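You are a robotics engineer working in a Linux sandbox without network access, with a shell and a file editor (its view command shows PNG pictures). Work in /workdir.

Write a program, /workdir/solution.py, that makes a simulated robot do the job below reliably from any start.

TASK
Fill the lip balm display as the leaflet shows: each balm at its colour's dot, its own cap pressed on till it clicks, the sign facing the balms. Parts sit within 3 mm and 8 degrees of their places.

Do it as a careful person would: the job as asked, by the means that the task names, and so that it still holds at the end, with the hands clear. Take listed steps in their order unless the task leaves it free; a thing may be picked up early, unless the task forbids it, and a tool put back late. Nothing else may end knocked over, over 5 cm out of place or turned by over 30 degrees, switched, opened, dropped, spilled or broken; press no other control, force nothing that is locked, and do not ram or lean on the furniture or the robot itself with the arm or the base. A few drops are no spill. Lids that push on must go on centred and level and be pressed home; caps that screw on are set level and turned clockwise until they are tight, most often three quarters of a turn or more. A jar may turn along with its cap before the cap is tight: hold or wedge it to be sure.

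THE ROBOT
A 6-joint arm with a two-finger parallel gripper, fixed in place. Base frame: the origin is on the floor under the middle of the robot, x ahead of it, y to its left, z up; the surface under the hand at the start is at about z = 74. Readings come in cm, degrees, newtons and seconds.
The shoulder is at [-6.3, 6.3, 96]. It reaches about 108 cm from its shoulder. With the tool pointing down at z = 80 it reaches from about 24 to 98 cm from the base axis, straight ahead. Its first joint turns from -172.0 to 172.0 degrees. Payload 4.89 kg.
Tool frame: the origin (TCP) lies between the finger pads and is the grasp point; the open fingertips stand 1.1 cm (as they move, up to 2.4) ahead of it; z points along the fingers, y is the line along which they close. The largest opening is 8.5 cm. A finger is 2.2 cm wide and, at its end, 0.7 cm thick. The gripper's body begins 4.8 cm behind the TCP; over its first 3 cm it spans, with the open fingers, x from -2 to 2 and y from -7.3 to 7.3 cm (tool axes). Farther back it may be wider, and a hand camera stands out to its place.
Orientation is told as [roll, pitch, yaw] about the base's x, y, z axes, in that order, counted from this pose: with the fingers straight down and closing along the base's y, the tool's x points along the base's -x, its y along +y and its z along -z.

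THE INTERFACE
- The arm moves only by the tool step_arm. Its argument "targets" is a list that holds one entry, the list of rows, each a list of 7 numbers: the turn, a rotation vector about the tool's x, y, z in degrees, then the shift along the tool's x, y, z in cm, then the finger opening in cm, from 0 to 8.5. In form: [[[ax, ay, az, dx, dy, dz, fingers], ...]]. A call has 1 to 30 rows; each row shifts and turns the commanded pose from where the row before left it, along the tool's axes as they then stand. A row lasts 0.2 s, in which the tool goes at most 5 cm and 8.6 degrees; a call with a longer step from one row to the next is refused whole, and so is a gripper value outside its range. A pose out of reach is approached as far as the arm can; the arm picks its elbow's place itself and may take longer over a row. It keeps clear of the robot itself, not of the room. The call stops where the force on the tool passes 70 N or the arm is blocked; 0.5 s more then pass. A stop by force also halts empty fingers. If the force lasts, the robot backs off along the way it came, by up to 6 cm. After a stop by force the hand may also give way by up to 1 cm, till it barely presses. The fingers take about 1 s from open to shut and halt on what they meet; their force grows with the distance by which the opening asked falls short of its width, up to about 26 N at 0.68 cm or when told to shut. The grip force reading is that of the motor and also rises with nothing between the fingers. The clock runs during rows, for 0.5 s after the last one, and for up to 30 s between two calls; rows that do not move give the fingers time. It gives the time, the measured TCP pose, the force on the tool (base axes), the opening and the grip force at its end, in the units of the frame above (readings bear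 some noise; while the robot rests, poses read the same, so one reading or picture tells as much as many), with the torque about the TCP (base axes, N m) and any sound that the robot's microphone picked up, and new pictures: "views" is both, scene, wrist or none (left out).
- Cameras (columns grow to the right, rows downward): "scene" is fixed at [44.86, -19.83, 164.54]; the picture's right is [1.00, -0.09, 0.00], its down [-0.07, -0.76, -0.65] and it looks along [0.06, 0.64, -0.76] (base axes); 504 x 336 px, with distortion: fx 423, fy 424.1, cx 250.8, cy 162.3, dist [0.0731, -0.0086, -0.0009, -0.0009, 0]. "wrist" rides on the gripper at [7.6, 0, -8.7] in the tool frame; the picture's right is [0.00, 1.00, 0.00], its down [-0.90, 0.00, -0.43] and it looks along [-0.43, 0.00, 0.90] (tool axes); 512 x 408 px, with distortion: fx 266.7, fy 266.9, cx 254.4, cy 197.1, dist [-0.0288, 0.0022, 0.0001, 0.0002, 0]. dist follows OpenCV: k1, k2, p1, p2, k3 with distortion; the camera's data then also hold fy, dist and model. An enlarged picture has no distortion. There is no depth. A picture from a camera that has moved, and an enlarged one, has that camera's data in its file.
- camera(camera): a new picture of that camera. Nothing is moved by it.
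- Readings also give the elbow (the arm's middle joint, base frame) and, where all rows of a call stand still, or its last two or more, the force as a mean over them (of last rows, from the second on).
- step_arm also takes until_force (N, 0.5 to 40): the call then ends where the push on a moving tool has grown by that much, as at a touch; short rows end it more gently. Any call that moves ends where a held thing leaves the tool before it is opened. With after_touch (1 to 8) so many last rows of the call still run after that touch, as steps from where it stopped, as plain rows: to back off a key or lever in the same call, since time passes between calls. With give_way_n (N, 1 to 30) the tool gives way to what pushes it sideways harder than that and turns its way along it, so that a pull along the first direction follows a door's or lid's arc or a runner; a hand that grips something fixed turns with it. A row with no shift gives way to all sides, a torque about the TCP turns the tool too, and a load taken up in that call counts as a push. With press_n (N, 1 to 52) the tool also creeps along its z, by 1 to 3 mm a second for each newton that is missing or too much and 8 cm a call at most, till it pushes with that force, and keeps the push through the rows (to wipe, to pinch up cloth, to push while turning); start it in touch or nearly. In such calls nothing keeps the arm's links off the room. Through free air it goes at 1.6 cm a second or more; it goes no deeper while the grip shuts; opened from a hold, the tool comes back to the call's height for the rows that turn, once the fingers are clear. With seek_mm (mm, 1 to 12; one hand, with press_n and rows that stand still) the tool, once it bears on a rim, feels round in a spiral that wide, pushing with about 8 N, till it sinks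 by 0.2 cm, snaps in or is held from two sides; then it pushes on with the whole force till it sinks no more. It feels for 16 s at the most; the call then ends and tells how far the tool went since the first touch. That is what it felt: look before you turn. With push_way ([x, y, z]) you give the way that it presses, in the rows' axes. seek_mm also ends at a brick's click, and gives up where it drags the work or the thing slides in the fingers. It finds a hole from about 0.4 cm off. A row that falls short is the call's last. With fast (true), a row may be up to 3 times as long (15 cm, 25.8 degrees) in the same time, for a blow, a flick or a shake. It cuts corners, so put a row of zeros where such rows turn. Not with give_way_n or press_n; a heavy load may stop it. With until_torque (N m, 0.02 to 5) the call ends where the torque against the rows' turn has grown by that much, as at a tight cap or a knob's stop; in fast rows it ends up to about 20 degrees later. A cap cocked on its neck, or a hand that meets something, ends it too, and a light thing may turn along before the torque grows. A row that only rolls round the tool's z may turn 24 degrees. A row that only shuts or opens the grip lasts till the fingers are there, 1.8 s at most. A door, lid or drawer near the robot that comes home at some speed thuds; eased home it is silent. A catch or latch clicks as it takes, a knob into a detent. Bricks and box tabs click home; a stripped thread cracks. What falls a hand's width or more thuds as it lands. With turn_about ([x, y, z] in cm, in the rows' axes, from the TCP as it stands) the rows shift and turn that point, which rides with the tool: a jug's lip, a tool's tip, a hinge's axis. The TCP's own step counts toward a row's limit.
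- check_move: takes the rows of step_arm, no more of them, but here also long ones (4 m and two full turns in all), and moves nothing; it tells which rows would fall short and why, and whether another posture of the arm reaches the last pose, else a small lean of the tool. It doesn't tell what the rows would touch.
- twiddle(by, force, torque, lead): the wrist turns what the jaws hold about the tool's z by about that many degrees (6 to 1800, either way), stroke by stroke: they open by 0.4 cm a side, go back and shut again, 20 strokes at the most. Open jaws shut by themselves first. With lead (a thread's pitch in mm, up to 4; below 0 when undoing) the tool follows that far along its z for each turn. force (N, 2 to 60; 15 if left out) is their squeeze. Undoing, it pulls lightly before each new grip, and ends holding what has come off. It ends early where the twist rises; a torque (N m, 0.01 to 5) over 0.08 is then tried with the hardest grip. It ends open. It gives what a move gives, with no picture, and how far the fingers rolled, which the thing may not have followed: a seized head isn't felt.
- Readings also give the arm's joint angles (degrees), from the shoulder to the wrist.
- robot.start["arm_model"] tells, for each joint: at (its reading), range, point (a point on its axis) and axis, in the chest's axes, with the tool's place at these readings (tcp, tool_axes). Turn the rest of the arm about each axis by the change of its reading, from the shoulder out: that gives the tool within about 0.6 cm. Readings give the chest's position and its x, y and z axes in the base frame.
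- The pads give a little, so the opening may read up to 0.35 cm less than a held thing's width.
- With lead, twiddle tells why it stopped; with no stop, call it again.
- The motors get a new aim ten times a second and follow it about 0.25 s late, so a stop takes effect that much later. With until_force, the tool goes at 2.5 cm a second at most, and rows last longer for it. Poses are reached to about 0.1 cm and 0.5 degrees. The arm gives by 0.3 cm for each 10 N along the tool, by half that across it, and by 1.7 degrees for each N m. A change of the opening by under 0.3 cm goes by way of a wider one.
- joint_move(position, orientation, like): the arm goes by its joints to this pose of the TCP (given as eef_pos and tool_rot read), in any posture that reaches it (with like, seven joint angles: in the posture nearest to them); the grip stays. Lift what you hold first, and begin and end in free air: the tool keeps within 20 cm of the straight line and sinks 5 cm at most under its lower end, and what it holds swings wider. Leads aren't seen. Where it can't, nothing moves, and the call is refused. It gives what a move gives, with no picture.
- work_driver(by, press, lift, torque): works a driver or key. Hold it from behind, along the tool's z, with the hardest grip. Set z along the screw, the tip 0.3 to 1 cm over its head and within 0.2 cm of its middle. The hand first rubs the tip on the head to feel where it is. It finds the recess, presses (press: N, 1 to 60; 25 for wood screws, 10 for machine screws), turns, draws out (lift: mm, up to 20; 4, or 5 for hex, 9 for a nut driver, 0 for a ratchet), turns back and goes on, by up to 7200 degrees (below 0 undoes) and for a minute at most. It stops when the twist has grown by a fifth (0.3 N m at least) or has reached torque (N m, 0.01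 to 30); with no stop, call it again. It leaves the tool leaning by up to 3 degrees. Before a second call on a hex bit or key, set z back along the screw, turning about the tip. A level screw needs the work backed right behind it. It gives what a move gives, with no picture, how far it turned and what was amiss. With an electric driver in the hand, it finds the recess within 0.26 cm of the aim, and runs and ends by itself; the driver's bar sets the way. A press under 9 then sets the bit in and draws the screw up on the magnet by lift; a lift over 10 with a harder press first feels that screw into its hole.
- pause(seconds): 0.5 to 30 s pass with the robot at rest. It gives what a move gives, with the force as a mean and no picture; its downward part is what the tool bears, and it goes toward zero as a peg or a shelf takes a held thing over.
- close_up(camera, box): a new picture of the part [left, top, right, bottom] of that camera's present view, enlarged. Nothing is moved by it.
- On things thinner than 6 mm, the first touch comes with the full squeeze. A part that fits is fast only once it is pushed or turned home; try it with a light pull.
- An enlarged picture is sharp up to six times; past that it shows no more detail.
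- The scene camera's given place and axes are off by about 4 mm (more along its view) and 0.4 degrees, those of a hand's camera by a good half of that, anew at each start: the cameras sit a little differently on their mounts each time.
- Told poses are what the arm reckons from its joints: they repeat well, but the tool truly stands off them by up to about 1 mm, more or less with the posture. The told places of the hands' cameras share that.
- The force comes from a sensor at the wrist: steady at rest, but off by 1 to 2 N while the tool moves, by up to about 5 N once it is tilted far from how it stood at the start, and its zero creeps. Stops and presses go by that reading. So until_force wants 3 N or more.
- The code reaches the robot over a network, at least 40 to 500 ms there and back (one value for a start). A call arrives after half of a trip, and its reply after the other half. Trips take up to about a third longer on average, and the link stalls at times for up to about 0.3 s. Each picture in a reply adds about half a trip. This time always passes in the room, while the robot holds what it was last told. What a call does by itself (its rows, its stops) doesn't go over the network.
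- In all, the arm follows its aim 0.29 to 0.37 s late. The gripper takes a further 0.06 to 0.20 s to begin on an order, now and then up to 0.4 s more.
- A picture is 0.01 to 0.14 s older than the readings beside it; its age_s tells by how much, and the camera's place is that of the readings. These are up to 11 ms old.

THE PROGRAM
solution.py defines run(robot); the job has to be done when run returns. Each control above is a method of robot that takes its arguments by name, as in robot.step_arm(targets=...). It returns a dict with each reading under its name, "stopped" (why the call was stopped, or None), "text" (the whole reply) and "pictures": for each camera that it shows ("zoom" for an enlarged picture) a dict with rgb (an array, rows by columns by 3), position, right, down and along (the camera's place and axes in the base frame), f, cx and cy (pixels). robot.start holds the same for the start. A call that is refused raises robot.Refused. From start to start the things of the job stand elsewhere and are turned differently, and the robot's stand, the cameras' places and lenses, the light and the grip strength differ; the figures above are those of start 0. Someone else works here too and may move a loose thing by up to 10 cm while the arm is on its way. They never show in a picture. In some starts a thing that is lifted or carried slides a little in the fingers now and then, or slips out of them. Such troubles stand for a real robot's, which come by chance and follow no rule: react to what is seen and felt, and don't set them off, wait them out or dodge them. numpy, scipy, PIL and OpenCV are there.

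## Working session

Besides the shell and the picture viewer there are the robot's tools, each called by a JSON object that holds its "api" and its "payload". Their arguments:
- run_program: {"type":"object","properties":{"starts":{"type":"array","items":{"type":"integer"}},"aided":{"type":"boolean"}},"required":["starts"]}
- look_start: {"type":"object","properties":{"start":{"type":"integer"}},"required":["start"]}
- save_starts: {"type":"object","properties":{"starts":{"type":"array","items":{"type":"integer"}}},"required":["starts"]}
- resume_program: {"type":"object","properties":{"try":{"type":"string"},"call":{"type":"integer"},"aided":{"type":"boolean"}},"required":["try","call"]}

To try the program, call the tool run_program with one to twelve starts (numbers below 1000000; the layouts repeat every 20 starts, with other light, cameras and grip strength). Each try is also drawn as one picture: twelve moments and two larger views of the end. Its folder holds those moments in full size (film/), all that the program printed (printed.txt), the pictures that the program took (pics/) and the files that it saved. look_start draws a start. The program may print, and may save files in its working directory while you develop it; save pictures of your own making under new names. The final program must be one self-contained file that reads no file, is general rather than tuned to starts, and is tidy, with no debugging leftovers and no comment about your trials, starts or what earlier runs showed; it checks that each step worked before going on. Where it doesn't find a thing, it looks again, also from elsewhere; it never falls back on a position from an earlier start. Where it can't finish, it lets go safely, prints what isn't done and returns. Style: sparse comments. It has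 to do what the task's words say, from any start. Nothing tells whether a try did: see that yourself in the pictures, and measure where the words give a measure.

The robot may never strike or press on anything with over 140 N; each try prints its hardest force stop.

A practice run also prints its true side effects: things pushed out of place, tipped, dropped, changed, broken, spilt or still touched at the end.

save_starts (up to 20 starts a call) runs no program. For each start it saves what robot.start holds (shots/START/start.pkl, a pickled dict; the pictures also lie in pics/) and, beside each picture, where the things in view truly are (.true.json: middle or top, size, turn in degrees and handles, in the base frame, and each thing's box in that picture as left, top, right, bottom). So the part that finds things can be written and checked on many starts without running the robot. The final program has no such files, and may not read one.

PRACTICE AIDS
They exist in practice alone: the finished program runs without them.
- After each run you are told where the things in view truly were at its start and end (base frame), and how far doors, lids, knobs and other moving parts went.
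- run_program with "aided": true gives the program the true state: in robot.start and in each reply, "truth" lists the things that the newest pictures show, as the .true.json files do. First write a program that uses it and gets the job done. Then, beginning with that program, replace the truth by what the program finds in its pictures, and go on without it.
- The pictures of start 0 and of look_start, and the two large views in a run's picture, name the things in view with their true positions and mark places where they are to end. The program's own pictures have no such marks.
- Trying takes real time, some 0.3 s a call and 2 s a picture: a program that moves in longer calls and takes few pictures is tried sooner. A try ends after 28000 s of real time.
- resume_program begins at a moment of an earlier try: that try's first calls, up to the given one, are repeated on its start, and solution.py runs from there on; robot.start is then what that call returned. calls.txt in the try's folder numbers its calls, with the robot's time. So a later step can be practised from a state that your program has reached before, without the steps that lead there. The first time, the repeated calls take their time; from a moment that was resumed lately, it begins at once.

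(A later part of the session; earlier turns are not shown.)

```bash
cd /workdir && ls dev && wc -l dev/p*.py && cat dev/p1_geometry.py dev/p2_vision.py
```

```text
build.sh
cal.pkl
col0.py
collect.py
g0.py
lib0.py
load.py
mat0.py
n.sh
p1_geometry.py
p2_vision.py
p3_arm.py
p4_world.py
p5_find.py
p6_plan.py
p7_eyes.py
p8_job.py
rec.py
show.py
slides.py
t1.py
t2.py
t3.py
t4.py
t5.py
t6.py
t7.py
t8.py
t9.py
t_kin.py
t_mat.py
tile.py
  255 dev/p1_geometry.py
  248 dev/p2_vision.py
  124 dev/p3_arm.py
  168 dev/p4_world.py
  209 dev/p5_find.py
  155 dev/p6_plan.py
  252 dev/p7_eyes.py
  235 dev/p8_job.py
 1646 total
"""Fills the lip balm display: balms into the block, caps onto the balms, then the sign."""
from collections import Counter, namedtuple
from functools import lru_cache
from itertools import combinations, islice, product

import cv2
import numpy as np
from scipy.optimize import least_squares
from scipy.spatial.transform import Rotation

# Lengths are in cm, angles in degrees, forces in N.
COLOURS = ('red', 'orange', 'yellow', 'green', 'blue', 'purple')
# Middle hue, half width in hue, least saturation.
PAINTS = {'red': (2, 12, .52), 'orange': (25, 10, .64), 'yellow': (46, 10, .58),
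          'green': (122, 34, .32), 'blue': (220, 20, .34), 'purple': (288, 34, .27)}
# Round parts as (from, to, radius, is it coloured), from the foot up.
PROFILES = {'balm': ((.04, .7, .79, False), (.7, 4.94, .8, True), (4.94, 6.33, .655, False)),
            'cap': ((.03, 1.97, .85, True),)}
LENGTH = {'balm': 6.4, 'cap': 2.}
RADIUS = {'balm': .8, 'cap': .85}
NECK_FOOT = 4.92
PAINTED = {'balm': (.7, 4.94), 'cap': (.03, 1.97)}
# The block's frame lies in the middle of its top, with x from the red dot to the purple one.
HOLE_X = dict(zip(COLOURS, (-10., -6., -2., 2., 6., 10.)))
HOLE_Y, HOLE_RADIUS, DOT_Y, DOT_RADIUS = -.8, .865, -2.9, .55
SLOT_Y, SLOT_HALF, SOCKET_DEPTH, BLOCK_HEIGHT = 2.9, (9.06, .255), 1.8, 3.
MAT_HALF, MAT_HEIGHT = (40., 9.), .6
DESK_X, DESK_Y = (-60., 60.), (-35.5, 19.)
SIGN_HALF = np.array([9., .2, 5.])
STRIPE = {colour: (2.7 * i - 6.75, -.2, 5.05) for i, colour in enumerate(COLOURS)}
SIGN = ('sign', None)
TABLE_GUESS = 74.

X, Y, Z = np.eye(3)
TOOL_DOWN = np.diag([-1., 1., -1.])
Solid = namedtuple('Solid', 'pose half is_round paint')


class Trouble(Exception):
    """A step did not work; it may be tried again."""


# ---------------------------------------------------------------- geometry

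def norm(v):
    return np.linalg.norm(v, axis=-1)


def unit(v):
    v = np.asarray(v, float)
    return v / np.maximum(norm(v), 1e-12)[..., None]


def wrap(degrees):
    return (degrees + 180) % 360 - 180


def heading(v):
    return np.degrees(np.arctan2(v[1], v[0]))


def angle(a, b):
    return np.degrees(np.arccos(np.clip(unit(a) @ unit(b), -1, 1)))


def turn(axis, degrees):
    return cv2.Rodrigues(unit(axis) * np.radians(degrees))[0]


def swing(a, b):
    """The least turn that takes direction a to direction b."""
    return turn(np.cross(a, b), angle(a, b))


def pose(origin=(0, 0, 0), axes=None):
    T = np.eye(4)
    T[:3, 3] = origin
    if axes is not None:
        T[:3, :3] = axes
    return T


def inverse(T):
    return pose(-T[:3, :3].T @ T[:3, 3], T[:3, :3].T)


def apply(T, points):
    return np.asarray(points, float) @ T[:3, :3].T + T[:3, 3]


def shifted(T, by):
    return pose(T[:3, 3] + by, T[:3, :3])


def twist(values):
    return pose(values[:3], cv2.Rodrigues(np.asarray(values[3:], float))[0])


def along(origin, axis):
    """A frame with this z and a level y."""
    z = unit(axis)
    y = unit(np.cross(Z, z)) if abs(z[2]) < .99999 else Y
    return pose(origin, np.column_stack([np.cross(y, z), y, z]))


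def tool_axes(yaw, tilt=0., roll=0.):
    """Fingers down, swung by tilt toward the heading yaw; the camera is on the side away from that heading."""
    return turn(Z, yaw) @ turn(Y, -tilt) @ turn(X, roll) @ TOOL_DOWN


def tool_angles(T):
    roll, pitch, yaw = Rotation.from_matrix(T[:3, :3] @ TOOL_DOWN).as_euler('xyz', degrees=True)
    return np.array([yaw, -pitch, roll])


def box(xs, ys, zs, paint=None):
    ends = np.array([xs, ys, zs], float)
    return Solid(pose(ends.mean(1)), abs(ends[:, 1] - ends[:, 0]) / 2, False, paint)


def cylinder(x, y, low, high, radius, paint=None):
    return Solid(pose((x, y, (low + high) / 2)), np.array([radius, radius, (high - low) / 2]), True, paint)


def placed(T, solids):
    return [s._replace(pose=T @ s.pose) for s in solids]


def distance(solid, points):
    q = abs((points - solid.pose[:3, 3]) @ solid.pose[:3, :3])
    if solid.is_round:
        q = np.stack([np.hypot(q[..., 0], q[..., 1]), q[..., 2]], -1) - solid.half[1:]
    else:
        q = q - solid.half
    return norm(np.maximum(q, 0)) + np.minimum(q.max(-1), 0)


def ray_depth(solid, origin, rays):
    o = (origin - solid.pose[:3, 3]) @ solid.pose[:3, :3]
    d = rays @ solid.pose[:3, :3] + 1e-12
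    a, b = (-solid.half - o) / d, (solid.half - o) / d
    near, far = np.minimum(a, b).max(-1), np.maximum(a, b).min(-1)
    if solid.is_round:
        dd, od = (d[..., :2] ** 2).sum(-1), d[..., :2] @ o[:2]
        square = od ** 2 - dd * (o[:2] @ o[:2] - solid.half[0] ** 2)
        root = np.sqrt(np.maximum(square, 0))
        near = np.maximum(near, (-od - root) / dd)
        far = np.where(square > 0, np.minimum(far, (-od + root) / dd), -np.inf)
    return np.where((near <= far) & (near > 0), near, np.inf)


def first_hit(solids, origin, rays):
    """For each ray, the index of the first solid met (-1 for none) and its distance."""
    if not solids:
        return np.full(rays.shape[:-1], -1), np.full(rays.shape[:-1], np.inf)
    depths = np.array([ray_depth(s, origin, rays) for s in solids])
    nearest = depths.min(0)
    return np.where(np.isfinite(nearest), depths.argmin(0), -1), nearest


# ---------------------------------------------------------------- shapes

def part_solids(kind, colour):
    if kind == 'sign':
        return [Solid(pose((0, 0, SIGN_HALF[2])), SIGN_HALF, False, 'print')]
    return [cylinder(0, 0, low, high, r, colour if painted else None) for low, high, r, painted in PROFILES[kind]]


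def sign_face():
    return [box((-SIGN_HALF[0], SIGN_HALF[0]), (-SIGN_HALF[1], .002 - SIGN_HALF[1]), (0, 2 * SIGN_HALF[2]), 'print')]


def sign_top():
    return [box((-SIGN_HALF[0], SIGN_HALF[0]), (-SIGN_HALF[1], SIGN_HALF[1]), 2 * SIGN_HALF[2] - np.array([.002, 0]), 'print')]


def block_marks():
    skin = (-.002, .002)
    dots = [cylinder(x, DOT_Y, *skin, DOT_RADIUS, colour) for colour, x in HOLE_X.items()]
    holes = [cylinder(x, HOLE_Y, *skin, HOLE_RADIUS, 'dark') for x in HOLE_X.values()]
    dx, dy = SLOT_HALF
    return dots + holes + [box((-dx, dx), (SLOT_Y - dy, SLOT_Y + dy), skin, 'dark')]


BLOCK_BODY = box((-12.5, 12.5), (-4, 4), (-BLOCK_HEIGHT, 0))
# The fixed things, in the mat's frame: x along the desk, y toward the wall, z from the desk's top.
DESK = box((-150, 150), (DESK_Y[0], 60), (-6, 0))
MAT = box((-MAT_HALF[0], MAT_HALF[0]), (-MAT_HALF[1], MAT_HALF[1]), (-1, MAT_HEIGHT))
RACKS = [box((-37.5, -15), (y - 1.5, y + 1.5), (0, 2.)) for y in (-3, 2.5)]
HOLDERS = [box((x - .6, x + .6), (2.9, 5.1), (0, 3.7)) for x in (20., 33.)]
SIGN_HOME = pose((26.5, 4., MAT_HEIGHT))
LEAFLET = placed(pose((0, 9.6, 0), turn(X, -14)), [box((-27, 24), (0, 6), (0, 31.5), 'print')])
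WALLS = [box((-150, 150), (DESK_Y[1], 60), (-80, 150)), box((59, 150), (-80, 60), (-80, 150)),
         box((54, 150), (-80, 60), (16, 26)), box((0, 150), (-2, 60), (53, 80))]


def tip_ahead(width):
    return -3.3 + np.sqrt(5.7 ** 2 - max(width / 2 - .55, 0) ** 2)


def hand_solids(width):
    half, tip = width / 2, tip_ahead(width)
    solids = [box((-1.9, 1.9), (-4.2, 4.2), (-10, -4.8))]
    for side in (-1, 1):
        for x, ys, zs in ((1.1, (half, half + .72), (tip - 3.75, tip)),
                          (.8, (half + .7, half + 1.35), (tip - 4.2, tip - .55)),
                          (1.6, (half, half + 3.1), (tip - 6, tip - 3.75)),
                          (1.9, (.4, min(half + 4.3, 7.3)), (-5.6, tip - 5.2)),
                          (1.9, (.4, max(half + 3.1, 6.6)), (-9.6, -5.5))):
            solids.append(box((-x, x), side * np.array(ys), zs))
    return solids


def ball_grid(xs, ys, zs, radius):
    return np.array([(x, y, z, radius) for x, y, z in product(xs, ys, zs)])


@lru_cache(None)
def hand_balls(width):
    """Balls (x, y, z, radius) that fill the hand; those away from the fingers include a margin."""
    half, tip = width / 2, tip_ahead(width)
    finger = [ball_grid((-1.1, -.55, 0, .55, 1.1), (half, half + .72), (tip,), 0),
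              ball_grid((-.75, -.25, .25, .75), (half + .36,), tip - np.arange(.36, 3.8, .5), .37),
              ball_grid((-.42, .42), (half + 1,), tip - np.arange(.95, 4.2, .6), .42),
              ball_grid((-.7, .7), half + np.array([1, 1.7, 2.4]), (tip - 4.8,), 1.1)]
    knuckle, elbow = np.array([half + 2.3, tip - 4.9]), np.array([5.4 + .07 * width, -6.9 - .2 * width])
    for y, z in np.linspace(knuckle, elbow, 5)[1:]:
        finger.append(ball_grid((-.6, .6), (y, .6 * y, .25 * y), (z,), 1.6))
    finger = np.vstack(finger)
    return np.vstack([finger, finger * (1, -1, 1, 1),
                      ball_grid((0,), (0,), np.arange(-12.5, -24, -2.5), 4.6),
                      ball_grid((-1.9, 1.9), (-1.9, 1.9), (-10.5,), 1.8),
                      ball_grid((-4.2,), (-.8, .8), (-9.2, -11.3), 1.9),
                      [(8.1, 0, -10.1, 2.8), (5.3, 0, -11.6, 1.6)]])


def part_balls(kind):
    if kind == 'sign':
        return ball_grid(np.linspace(-8.8, 8.8, 19), (0,), np.linspace(.2, 9.8, 9), .25)
    r = RADIUS[kind]
    return ball_grid((0,), (0,), np.linspace(r, LENGTH[kind] - r, 7), r)


def moved_balls(T, balls):
    return np.column_stack([apply(T, balls[:, :3]), balls[:, 3]])


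def clearance(balls, solids):
    middle = balls[:, :3].mean(0)
    spread = (norm(balls[:, :3] - middle) + balls[:, 3]).max()
    gap = 9.
    for s in solids:
        if norm(s.pose[:3, 3] - middle) - norm(s.half) - spread < gap:
            gap = min(gap, (distance(s, balls[:, :3]) - balls[:, 3]).min())
    return gap


# ---------------------------------------------------------------- pictures

Blob = namedtuple('Blob', 'colour middle outline area cut')
Fit = namedtuple('Fit', 'pose share count swell')
BEARINGS = np.array([(np.cos(a), np.sin(a)) for a in np.arange(24) * np.pi / 12])


class View:
    """A picture, its camera, and the solids that stood in the way."""

    def __init__(self, picture, mount_error=None, blockers=()):
        self.rgb = picture.get('rgb')
        self.told = pose(picture['position'], np.column_stack([picture[k] for k in ('right', 'down', 'along')]))
        self.pose = self.told if mount_error is None else self.told @ mount_error
        self.focal = np.array([picture['f'], picture.get('fy', picture['f'])])
        self.centre = np.array([picture['cx'], picture['cy']])
        self.dist = np.array(picture.get('dist', np.zeros(5)), float)
        self.size = np.array(self.rgb.shape[1::-1])
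        self.blockers = list(blockers)
        self.maps = {}

    @property
    def eye(self):
        return self.pose[:3, 3]

    def distortion(self, xy):
        k1, k2, p1, p2, _ = self.dist
        x, y = xy[..., 0], xy[..., 1]
        rr = np.minimum(x * x + y * y, 3)
        radial = k1 * rr + k2 * rr * rr
        return np.stack([x * radial + 2 * p1 * x * y + p2 * (rr + 2 * x * x),
                         y * radial + p1 * (rr + 2 * y * y) + 2 * p2 * x * y], -1)

    def project(self, points):
        q = (np.asarray(points, float) - self.eye) @ self.pose[:3, :3]
        xy = q[..., :2] / np.maximum(q[..., 2:], 1e-3)
        return self.centre + self.focal * (xy + self.distortion(xy) if self.dist.any() else xy)

    def rays(self, pixels):
        xy = seen = (np.asarray(pixels, float) - self.centre) / self.focal
        for _ in range(4 if self.dist.any() else 0):
            xy = seen - self.distortion(xy)
        return unit(np.concatenate([xy, np.ones_like(xy[..., :1])], -1) @ self.pose[:3, :3].T)

    def at_height(self, pixel, z):
        ray = self.rays(pixel)
        return self.eye + ray * (z - self.eye[2]) / min(ray[2], -1e-3)

    def scale(self, point):
        """Pixels for each cm at this point."""
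        return self.focal[0] / max((point - self.eye) @ self.pose[:3, 2], 1.)

    def inside(self, pixels, border=0.):
        return ((pixels >= border) & (pixels <= self.size - 1 - border)).all(-1)

    def shows(self, points, solids=(), border=4.):
        offsets = np.asarray(points, float) - self.eye
        _, depth = first_hit(self.blockers + list(solids), self.eye, unit(offsets))
        return self.inside(self.project(points), border) & (depth > norm(offsets) - .05)

    def map(self, name):
        """The smoothed picture ('rgb'), its darkness, its greenness, or how well it matches a paint."""
        if name not in self.maps:
            if name == 'rgb':
                made = cv2.GaussianBlur(self.rgb.astype(np.float32) / 255, (0, 0), .7)
            elif name == 'hsv':
                made = cv2.cvtColor(self.map('rgb'), cv2.COLOR_RGB2HSV)
            elif name == 'dark':
                made = -np.log(self.map('rgb').mean(-1) + .02)
            elif name == 'greenness':
                made = np.log((self.map('rgb')[..., 1] + .05) / (self.map('rgb')[..., 0] + .05))
            else:
                hue, width, least = PAINTS[name]
                h, s, v = cv2.split(self.map('hsv'))
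                made = (np.clip((width - abs(wrap(h - hue))) / 6 + .5, 0, 1) * np.clip((s - least) / .2 + .5, 0, 1)
                        * np.clip((s * v - .03) / .04, 0, 1))
            self.maps[name] = made.astype(np.float32)
        return self.maps[name]

    def sample(self, name, pixels):
        pixels = np.asarray(pixels, np.float32)
        grid = pixels.reshape(len(pixels), -1, 2)
        values = cv2.remap(self.map(name), grid, None, cv2.INTER_LINEAR, borderMode=cv2.BORDER_REPLICATE)
        return values.reshape(pixels.shape[:-1] + values.shape[2:])

    def blobs(self, colour, scale):
        """Patches of a paint; pieces that lettering splits are joined."""
        mask = (self.map(colour) > .5).astype(np.uint8)
        speck, join = 1 + 2 * int(.04 * scale), 3 + 2 * int(.12 * scale)
        mask = cv2.morphologyEx(mask, cv2.MORPH_OPEN, np.ones((speck, speck), np.uint8))
        mask = cv2.morphologyEx(mask, cv2.MORPH_CLOSE, cv2.getStructuringElement(cv2.MORPH_ELLIPSE, (join, join)))
        found = []
        for outline in cv2.findContours(mask, cv2.RETR_EXTERNAL, cv2.CHAIN_APPROX_NONE)[0]:
            hull = cv2.convexHull(outline)
            moments = cv2.moments(hull)
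            if moments['m00'] < max(5, .1 * scale ** 2):
                continue
            hull = hull[:, 0].astype(float)
            middle = np.array([moments['m10'], moments['m01']]) / moments['m00']
            around = middle + (hull - middle) + 3 * unit(hull - middle)
            hidden = first_hit(self.blockers, self.eye, self.rays(around))[0] >= 0
            cut = hidden.any() or not self.inside(around).all()
            found.append(Blob(colour, middle, (hull @ BEARINGS.T).max(0) + .5, moments['m00'], cut))
        return found


# ---------------------------------------------------------------- fitting shapes to edges

def edge_points(solid, eye):
    """Points on the rims and flanks of a solid, and the edges' directions there."""
    a, b, c = solid.half
    points, ways = [], []
    if solid.is_round:
        t = np.arange(32) * np.pi / 16
        for z in (-c, c) if c > .01 else (c,):
            points.append(np.column_stack([a * np.cos(t), a * np.sin(t), np.full(32, z)]))
            ways.append(np.column_stack([-np.sin(t), np.cos(t), np.zeros(32)]))
        e = apply(inverse(solid.pose), eye)
        if c > .01 and norm(e[:2]) > a:
            n = int(12 * c) + 2
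            for side in (-1, 1):
                t = np.arctan2(e[1], e[0]) + side * np.arccos(a / norm(e[:2]))
                points.append(np.column_stack([np.full(n, a * np.cos(t)), np.full(n, a * np.sin(t)),
                                               np.linspace(.08 - c, c - .08, n)]))
                ways.append(np.tile(Z, (n, 1)))
    else:
        for k in range(3):
            n = int(np.clip(5 * solid.half[k], 4, 30)) if solid.half[k] > .01 else 0
            for i, j in product((-1, 1), (-1, 1) if c > .01 or k == 1 else (1,)):
                line = np.column_stack([np.linspace(-1, 1, n + 2)[1:-1], np.full(n, i), np.full(n, j)])
                points.append(np.roll(line, k, 1) * solid.half)
                ways.append(np.tile(np.eye(3)[k], (n, 1)))
    return apply(solid.pose, np.vstack(points)), np.vstack(ways) @ solid.pose[:3, :3].T


def visible_edges(view, solids, others):
    """Yields, for each paint, the points where it ends in the picture, with their outward normals."""
    others = view.blockers + list(others)
    paints = np.array([s.paint or '' for s in solids] + [''])
    for paint in sorted(set(paints) - {''}):
        made = [edge_points(s, view.eye) for s in solids if s.paint == paint or not s.paint]
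        points, ways = np.vstack([m[0] for m in made]), np.vstack([m[1] for m in made])
        pixels = view.project(points)
        keep = view.inside(pixels, 6)
        points, pixels, ways = points[keep], pixels[keep], ways[keep]
        if not len(points):
            continue
        normals = unit(view.project(points + .01 * ways) - pixels)[:, ::-1] * (1, -1)
        scale = view.scale(points.mean(0))
        steps = np.array([-.1, -.006, .006, .1])[:, None, None] * scale * normals
        rays = view.rays(pixels + steps)
        met = paints[first_hit(solids, view.eye, rays)[0]] == paint
        clear = (first_hit(others, view.eye, rays[[0, 3]])[1] > norm(points - view.eye) + .1).all(0)
        keep = clear & (met[1] != met[2]) & (met[0] == met[1]) & (met[2] == met[3])
        if keep.any():
            yield paint, points[keep], (normals * np.where(met[1], 1, -1)[:, None])[keep]


def edge_offsets(view, paint, points, normals, reach):
    """How far along each normal (pixels) the picture's edge lies, and whether there is one."""
    scale = view.scale(points.mean(0))
    span, gap = int(max(3, reach * scale)), int(np.clip(.05 * scale, 2, 4))
    steps = np.arange(-span - gap, span + gap + 1.)
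    lines = view.project(points)[:, None] + steps[:, None] * normals[:, None]
    slope = norm(np.gradient(view.sample('rgb', lines), axis=1))[:, gap:-gap]
    if paint == 'print':
        drop = np.clip(slope / .03, 0, 1)
    else:
        match = view.sample(paint, lines)
        drop = np.clip(match[:, :-2 * gap] - match[:, 2 * gap:], 0, 1)
    steps = steps[gap:-gap]
    strength = np.sqrt(slope) * np.minimum(drop, .6) * np.exp(-.7 * (steps / span) ** 2)
    peaks = (slope[:, 1:-1] >= slope[:, :-2]) & (slope[:, 1:-1] >= slope[:, 2:])
    best = 1 + (strength[:, 1:-1] * peaks).argmax(1)
    rows = np.arange(len(points))
    before, top, after = (slope[rows, best + k] for k in (-1, 0, 1))
    fine = np.clip(.5 * (before - after) / np.minimum(before - 2 * top + after, -1e-9), -.5, .5)
    return steps[best] + fine, peaks[rows, best - 1] & (drop[rows, best] > .2) & (top > .008)


def fit_edges(views, solids, start, spread, others=(), reaches=(.4, .25, .15, .1, .1), prior=None):
    """Moves the solids from start until their edges meet the pictures' edges.

    spread is how far the pose may be from the prior: three shifts and three turns in its own frame.
    A seventh unknown takes up how much blur swells the shapes.
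    """
    prior = start if prior is None else prior
    stiffness = np.diag(1 / np.r_[spread[:3], np.radians(spread[3:]), .015] ** 2)
    T, misses, total, step = start, np.zeros(0), 0, np.zeros(7)
    for reach in reaches:
        rows, misses, total = [], [], 0
        for view in views:
            for paint, points, normals in visible_edges(view, placed(T, solids), others):
                offsets, good = edge_offsets(view, paint, points, normals, reach)
                total += len(points)
                points, normals, offsets = points[good], normals[good], offsets[good]
                if not len(points):
                    continue
                own, pixels = apply(inverse(T), points), view.project(points)
                scale = view.scale(points.mean(0))
                slopes = [((view.project(apply(T @ twist(1e-4 * k), own)) - pixels) * normals).sum(1)
                          for k in np.eye(6)]
                noise = max(.02, .6 / scale)
                rows.append(np.column_stack([np.transpose(slopes) / (1e-4 * scale), np.ones(len(own))]) / noise)
                misses.append(offsets / (scale * noise))
        if not rows:
            return Fit(T, 0., total, 0.)
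        rows, misses = np.vstack(rows), np.concatenate(misses)
        drift = inverse(prior) @ T
        drift = np.r_[drift[:3, 3], cv2.Rodrigues(drift[:3, :3])[0].ravel(), 0]
        step = np.zeros(7)
        for width in np.geomspace(max(1.2, 20 * reach), max(1.2, 6 * reach), 6):
            weights = .25 / (1 + ((misses - rows @ step) / width) ** 2) ** 2
            step = np.linalg.solve(rows.T * weights @ rows + stiffness, rows.T * weights @ misses - stiffness @ drift)
        T, misses = T @ twist(step[:6]), misses - rows @ step
    return Fit(T, (abs(misses) < 1.6).sum() / total, total, step[6])


def fit_mat(views, centre, yaw, search, yaw_search):
    """The place (x, y, yaw) of the rectangle that is greener than what surrounds it, and how clearly so."""
    cell, half = .25, 55 + search
    axis = np.arange(-half, half, cell)
    ground = np.stack(np.broadcast_arrays(centre[0] + axis[:, None], centre[1] + axis, centre[2]), -1)
    a, b = MAT_HALF
    edge = np.array([(x, s * b, 0, s) for x in np.linspace(3 - a, a - 3, 26) for s in (-1, 1)]
                    + [(s * a, y, s, 0) for y in np.linspace(2 - b, b - 2, 9) for s in (-1, 1)])
    plans = []
    for view in views:
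        green = view.sample('greenness', view.project(ground))
        plans.append(np.where(view.shows(ground), green, np.nan))
    best, step, yaw_step, score = np.array([0., 0., yaw]), min(2., search / 3), min(4., yaw_search / 3), 0.
    while step > .05:
        shifts = np.arange(-search, search + 1e-6, step)
        shifts = best[:2] + np.stack(np.meshgrid(shifts, shifts), -1).reshape(-1, 1, 2)
        tries = []
        for a in best[2] + np.arange(-yaw_search, yaw_search + 1e-6, yaw_step):
            spin, gap = turn(Z, a)[:2, :2].T, max(.5, 1.3 * step)
            inner, outer = (np.clip(np.rint((shifts + (edge[:, :2] + s * gap * edge[:, 2:]) @ spin + half) / cell),
                                    0, len(axis) - 1).astype(int) for s in (-1, 1))
            rises = [p[inner[..., 0], inner[..., 1]] - p[outer[..., 0], outer[..., 1]] for p in plans]
            scores = sum(np.nansum(np.clip(r, -.08, .08) * (abs(r) < .22), 1) for r in rises) / len(edge)
            tries.append((scores.max(), *shifts[scores.argmax(), 0], a))
        score, *best = max(tries)
        best = np.array(best)
        search, yaw_search, step, yaw_step = 1.5 * step, 1.5 * yaw_step, step / 2, yaw_step / 2
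    return centre[:2] + best[:2], best[2], score
```

```bash
cd /workdir && cat dev/p3_arm.py dev/p4_world.py
```

```text
# ---------------------------------------------------------------- the arm

class Kinematics:
    """The elbow-up, wrist-down posture of the arm, with sizes from the robot's own model."""

    def __init__(self, start):
        model = start['arm_model']
        points = np.array(model['point']) + start['chest position']
        side = unit(model['axis'][1])
        flat = lambda v: v - side * (v @ side)
        self.base, self.side_step = points[0], (points[6] - points[0]) @ side
        self.upper, self.fore = norm(flat(points[3] - points[1])), norm(flat(points[4] - points[3]))
        axis = unit(model['axis'][5])
        self.wrist_step = abs((points[6] - points[5]) @ axis)
        wrist = points[5] + axis * ((points[6] - points[5]) @ axis)
        self.hand = norm(np.array(model['tcp']) + start['chest position'] - wrist)

    def solve(self, T):
        """The last joint's angle and balls that fill the arm, or None out of reach."""
        wrist = T[:3, 3] - self.hand * T[:3, 2]
        offset = wrist - self.base
        if norm(offset[:2]) < 27:
            return None
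        swing = np.arctan2(offset[1], offset[0]) - np.arcsin(self.side_step / norm(offset[:2]))
        out, side = np.array([np.cos(swing), np.sin(swing), 0]), np.array([-np.sin(swing), np.cos(swing), 0])
        link = unit(np.cross(T[:3, 2], side))
        bend = wrist - self.wrist_step * link
        end = bend - (self.side_step - .7) * side
        reach = np.array([(end - self.base) @ out, end[2] - self.base[2]])
        span = norm(reach)
        if not 22 < span < self.upper + self.fore - 1. or abs(T[:3, 2] @ side) > .9:
            return None
        lift = np.arctan2(reach[1], reach[0]) + np.arccos(
            (self.upper ** 2 + span ** 2 - self.fore ** 2) / (2 * self.upper * span))
        elbow = self.base + self.upper * (np.cos(lift) * out + np.sin(lift) * Z)
        roll = np.degrees(np.arctan2(link @ T[:3, 1], -link @ T[:3, 0]))
        fold = wrap(np.degrees(np.arctan2(-(end - elbow)[2], (end - elbow) @ out) + np.arctan2(link[2], link @ out)))
        if abs(roll) > 168 or fold > 125:
            return None
        middles = np.vstack([wrist, bend, (bend + end) / 2, np.linspace(end, elbow, 6)])
        return roll, np.column_stack([middles, np.full(len(middles), 7.)]), np.degrees(swing)


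class Arm:
    """Moves the hand along straight lines and keeps track of the commanded pose."""

    def __init__(self, robot):
        self.robot, self.reading = robot, robot.start
        self.kinematics = Kinematics(robot.start)
        self.aim, self.opening = self.pose, 8.5
        self.sounds = []

    @property
    def pose(self):
        roll, pitch, yaw = self.reading['tool_rot']
        return pose(self.reading['eef_pos'], tool_axes(yaw, -pitch, roll))

    @property
    def width(self):
        return self.reading['width']

    @property
    def force(self):
        return np.array(self.reading.get('mean force', self.reading['force']))

    def angles(self, T):
        """Yaw, tilt and roll, with the yaw on the turn that the last joint can reach."""
        angles, solved = tool_angles(T), self.kinematics.solve(T)
        near = heading(T[:3, 3]) - 12 if solved is None else solved[2] - solved[0]
        angles[0] = near + wrap(angles[0] - near)
        return angles

    def between(self, start, goal, shares):
        first, last = self.angles(start), self.angles(goal)
        if np.allclose(start[:3, :3], goal[:3, :3], atol=1e-6):
            last = first
        return [pose(start[:3, 3] + s * (goal[:3, 3] - start[:3, 3]), tool_axes(*(first + s * (last - first))))
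                for s in shares]

    def steps_needed(self, start, goal, stride, swing):
        same = np.allclose(start[:3, :3], goal[:3, :3], atol=1e-6)
        turned = 0 if same else norm(self.angles(goal) - self.angles(start))
        return max(1, int(np.ceil(max(norm(goal[:3, 3] - start[:3, 3]) / stride, turned / swing))))

    def send(self, rows, **options):
        self.reading = self.robot.step_arm(targets=[[[float(v) for v in row] for row in rows]], **options)
        if self.reading.get('heard'):
            self.sounds.append(str(self.reading['heard']))
        if self.reading['stopped'] or norm((self.pose - self.aim)[:3, 3]) > .8:
            self.aim = self.pose
        return self.reading['stopped']

    def line(self, goal, stride=4., **options):
        """Goes straight to goal, gently at both ends; returns why it stopped short, or None."""
        count = self.steps_needed(self.aim, goal, stride, 1.8 * stride if stride > 1 else 3.)
        paces = np.ones(count) if count < 3 or stride < 1 else np.r_[.3, .7, np.ones(count - 1), .7, .3]
        poses = [self.aim] + self.between(self.aim, goal, np.cumsum(paces) / paces.sum())
        for first in range(0, len(paces), 29):
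            chain = poses[first:first + 30]
            steps = [inverse(a) @ b for a, b in zip(chain, chain[1:])]
            rows = [[*Rotation.from_matrix(s[:3, :3]).as_rotvec(degrees=True).round(5), *s[:3, 3], self.opening]
                    for s in steps]
            self.aim = chain[-1]
            stopped = self.send(rows + [[0, 0, 0, 0, 0, 0, self.opening]], **options)
            if stopped:
                return stopped
        return None

    def seek(self, way, force):
        """Feels round for an opening while pressing along way."""
        self.send([[0, 0, 0, 0, 0, 0, self.opening]] * 3, press_n=force, seek_mm=4,
                  push_way=[float(v) for v in way @ self.aim[:3, :3]])
        self.aim = pose(self.pose[:3, 3], self.aim[:3, :3])

    def grip(self, opening):
        if opening != self.opening:
            self.opening = opening
            self.send([[0, 0, 0, 0, 0, 0, opening]])

    def rest(self):
        self.send([[0, 0, 0, 0, 0, 0, self.opening]] * 3)
        return self.force


# ---------------------------------------------------------------- the desk and moving about it

class Desk:
    """What is known of the desk: the mat's and the block's poses, and where each part is."""

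    def __init__(self):
        self.mat = self.block = None
        self.loose = {}
        self.fitted = {}

    @property
    def height(self):
        return self.mat[2, 3]

    def on_mat(self, x, y, z=0.):
        return apply(self.mat, (x, y, z))

    def parts(self):
        return list(self.loose) + list(self.fitted)

    def part_pose(self, part):
        return self.block @ self.fitted[part] if part in self.fitted else self.loose[part]

    def has_home(self, part):
        return self.block is not None and (part[0] != 'cap' or ('balm', part[1]) in self.fitted)

    def home(self, part):
        """Where the part belongs, in the block's frame."""
        kind, colour = part
        if kind == 'cap':
            return self.fitted['balm', colour] @ pose(NECK_FOOT * Z)
        return pose((0, SLOT_Y, -SOCKET_DEPTH) if kind == 'sign' else (HOLE_X[colour], HOLE_Y, -SOCKET_DEPTH))

    def supports(self):
        block = [] if self.block is None else placed(self.block, [BLOCK_BODY])
        return placed(self.mat, [DESK, MAT] + RACKS) + block

    def part_solids(self, skip=()):
        return [s for p in self.parts() if p not in skip for s in placed(self.part_pose(p), part_solids(*p))]

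    def solids(self, skip=()):
        return self.supports() + placed(self.mat, HOLDERS + LEAFLET + WALLS) + self.part_solids(skip)


class Hand:
    """Plans and makes moves that keep the hand, its load and the arm clear of the desk's things."""

    def __init__(self, robot, desk):
        self.robot, self.desk, self.arm = robot, desk, Arm(robot)
        self.mount_error = np.eye(4)
        wrist = robot.start['pictures']['wrist']
        self.lens = View(wrist)
        self.mount = inverse(self.arm.pose) @ self.lens.told
        self.load = None

    @property
    def holding(self):
        return self.load[0] if self.load else None

    def span(self):
        return round(max(self.arm.width, self.arm.opening), 1)

    def gap(self, T, solids, width=None, load=None):
        solved = self.arm.kinematics.solve(T)
        if solved is None:
            return -9.
        gap = min(clearance(moved_balls(T, hand_balls(width or self.span())), solids), clearance(solved[1], solids))
        if load and gap > 0:
            gap = min(gap, clearance(moved_balls(T @ load[1], part_balls(load[0][0])), solids))
        return gap

    def is_free(self, corners, solids, need):
        if any(self.gap(T, solids, load=self.load) < need for T in corners):
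            return False
        for start, goal in zip(corners, corners[1:]):
            count = self.arm.steps_needed(start, goal, 1.5, 6.)
            shares = sorted(np.arange(1, count) / count, key=lambda s: round(s * count) % 4)
            if any(self.gap(T, solids, load=self.load) < need for T in self.arm.between(start, goal, shares)):
                return False
        return True

    def lowest(self, T):
        balls = moved_balls(T, hand_balls(self.span()))
        if self.load:
            balls = np.vstack([balls, moved_balls(T @ self.load[1], part_balls(self.load[0][0]))])
        return (balls[:, 2] - balls[:, 3]).min()

    def route(self, goal, start=None):
        """Corners of a free way to goal: straight if that is short, else up, across and down."""
        start, solids = self.arm.aim if start is None else start, self.desk.solids()
        ends = [self.gap(T, solids, load=self.load) for T in (start, goal)]
        need, way = [min(1.5, gap - .1) for gap in ends], norm((goal - start)[:2, 3])
        if ends[1] < 0:
            return None
        if way < 6 and self.arm.steps_needed(start, goal, 99, 45) < 2 and self.is_free([start, goal], solids, min(need)):
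            return [goal]
        # Loads travel low, so that they do not fall far.
        heights = (4, 6.5, 9, 12, 16, 22) if self.load and way < 25 else (9, 12, 16, 22)
        for pull, height in sorted(product((0, 4, 8, 14, 22, 32), heights), key=sum):
            ups = []
            for T in (start, goal):
                lift = max(0, self.desk.height + height - self.lowest(T))
                inward = (self.desk.on_mat(0, -17) - T[:3, 3]) * (1, 1, 0)
                ups.append(shifted(T, lift * Z + unit(inward) * min(pull, norm(inward))))
            if (self.is_free(ups, solids, 1.5) and self.is_free([start, ups[0]], solids, need[0])
                    and self.is_free([ups[1], goal], solids, need[1])):
                return ups + [goal]
        return None

    def travel(self, goal, route=None):
        route = route or self.route(goal)
        if route is None:
            raise Trouble('no free way for the hand')
        for corner in route:
            step = (corner - self.arm.aim)[:3, 3]
            sinking = self.load and step[2] < 0 and np.allclose(corner[:3, :3], self.arm.aim[:3, :3])
            if sinking and corner is goal and norm(step) < 9:
                self.move(corner, .5, until_force=6)
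            elif not np.allclose(corner, self.arm.aim, atol=1e-4):
                self.move(corner, 4.4)

    def move(self, goal, stride=2., **options):
        stopped = self.arm.line(goal, stride, **options)
        if stopped:
            raise Trouble(stopped.split(';')[0])

    def rise(self, height):
        self.move(shifted(self.arm.aim, height * Z), 1.5)

    def travel_to_first(self, goals):
        for goal in goals:
            route = self.route(goal)
            if route:
                self.travel(goal, route)
                return goal
        return None

    def view_poses(self, target, spot, choices, skip=()):
        """Those (yaw, tilt) choices that put target at spot in the tool's frame, with a free sight of it."""
        solids, screens = self.desk.solids(), self.desk.solids(skip)
        for yaw, tilt in choices:
            axes = tool_axes(yaw, tilt)
            T = pose(target - axes @ spot, axes)
            sight = target - (T @ self.mount)[:3, 3]
            depth = first_hit(screens, target - sight, unit(sight)[None])[1][0]
            if depth > norm(sight) - .7 and self.gap(T, solids, load=self.load) > 1:
                yield T

    def snap(self, points=None, margin=1., with_load=True):
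        """A wrist picture, enlarged about these points if any are given."""
        if points is None:
            reply, name = self.robot.camera(camera='wrist'), 'wrist'
        else:
            self.lens.pose = self.arm.pose @ self.mount @ self.mount_error
            points = np.reshape(points, (-1, 3))
            pixels, size = self.lens.project(points), self.lens.size
            low, high = pixels.min(0), pixels.max(0)
            share = ((high - low + 2 * margin * self.lens.scale(points.mean(0))) / size).max()
            extent = np.clip(share, 1 / 6, 1) * size
            corner = np.clip((low + high - extent) / 2, 0, size - extent)
            frame = [int(v) for v in np.r_[corner, corner + extent]]
            reply, name = self.robot.close_up(camera='wrist', box=frame), 'zoom'
        blockers = hand_solids(self.arm.width)
        if self.load and with_load:
            blockers += placed(self.load[1], part_solids(*self.holding))
        return View(reply['pictures'][name], self.mount_error, placed(self.arm.pose, blockers))
```

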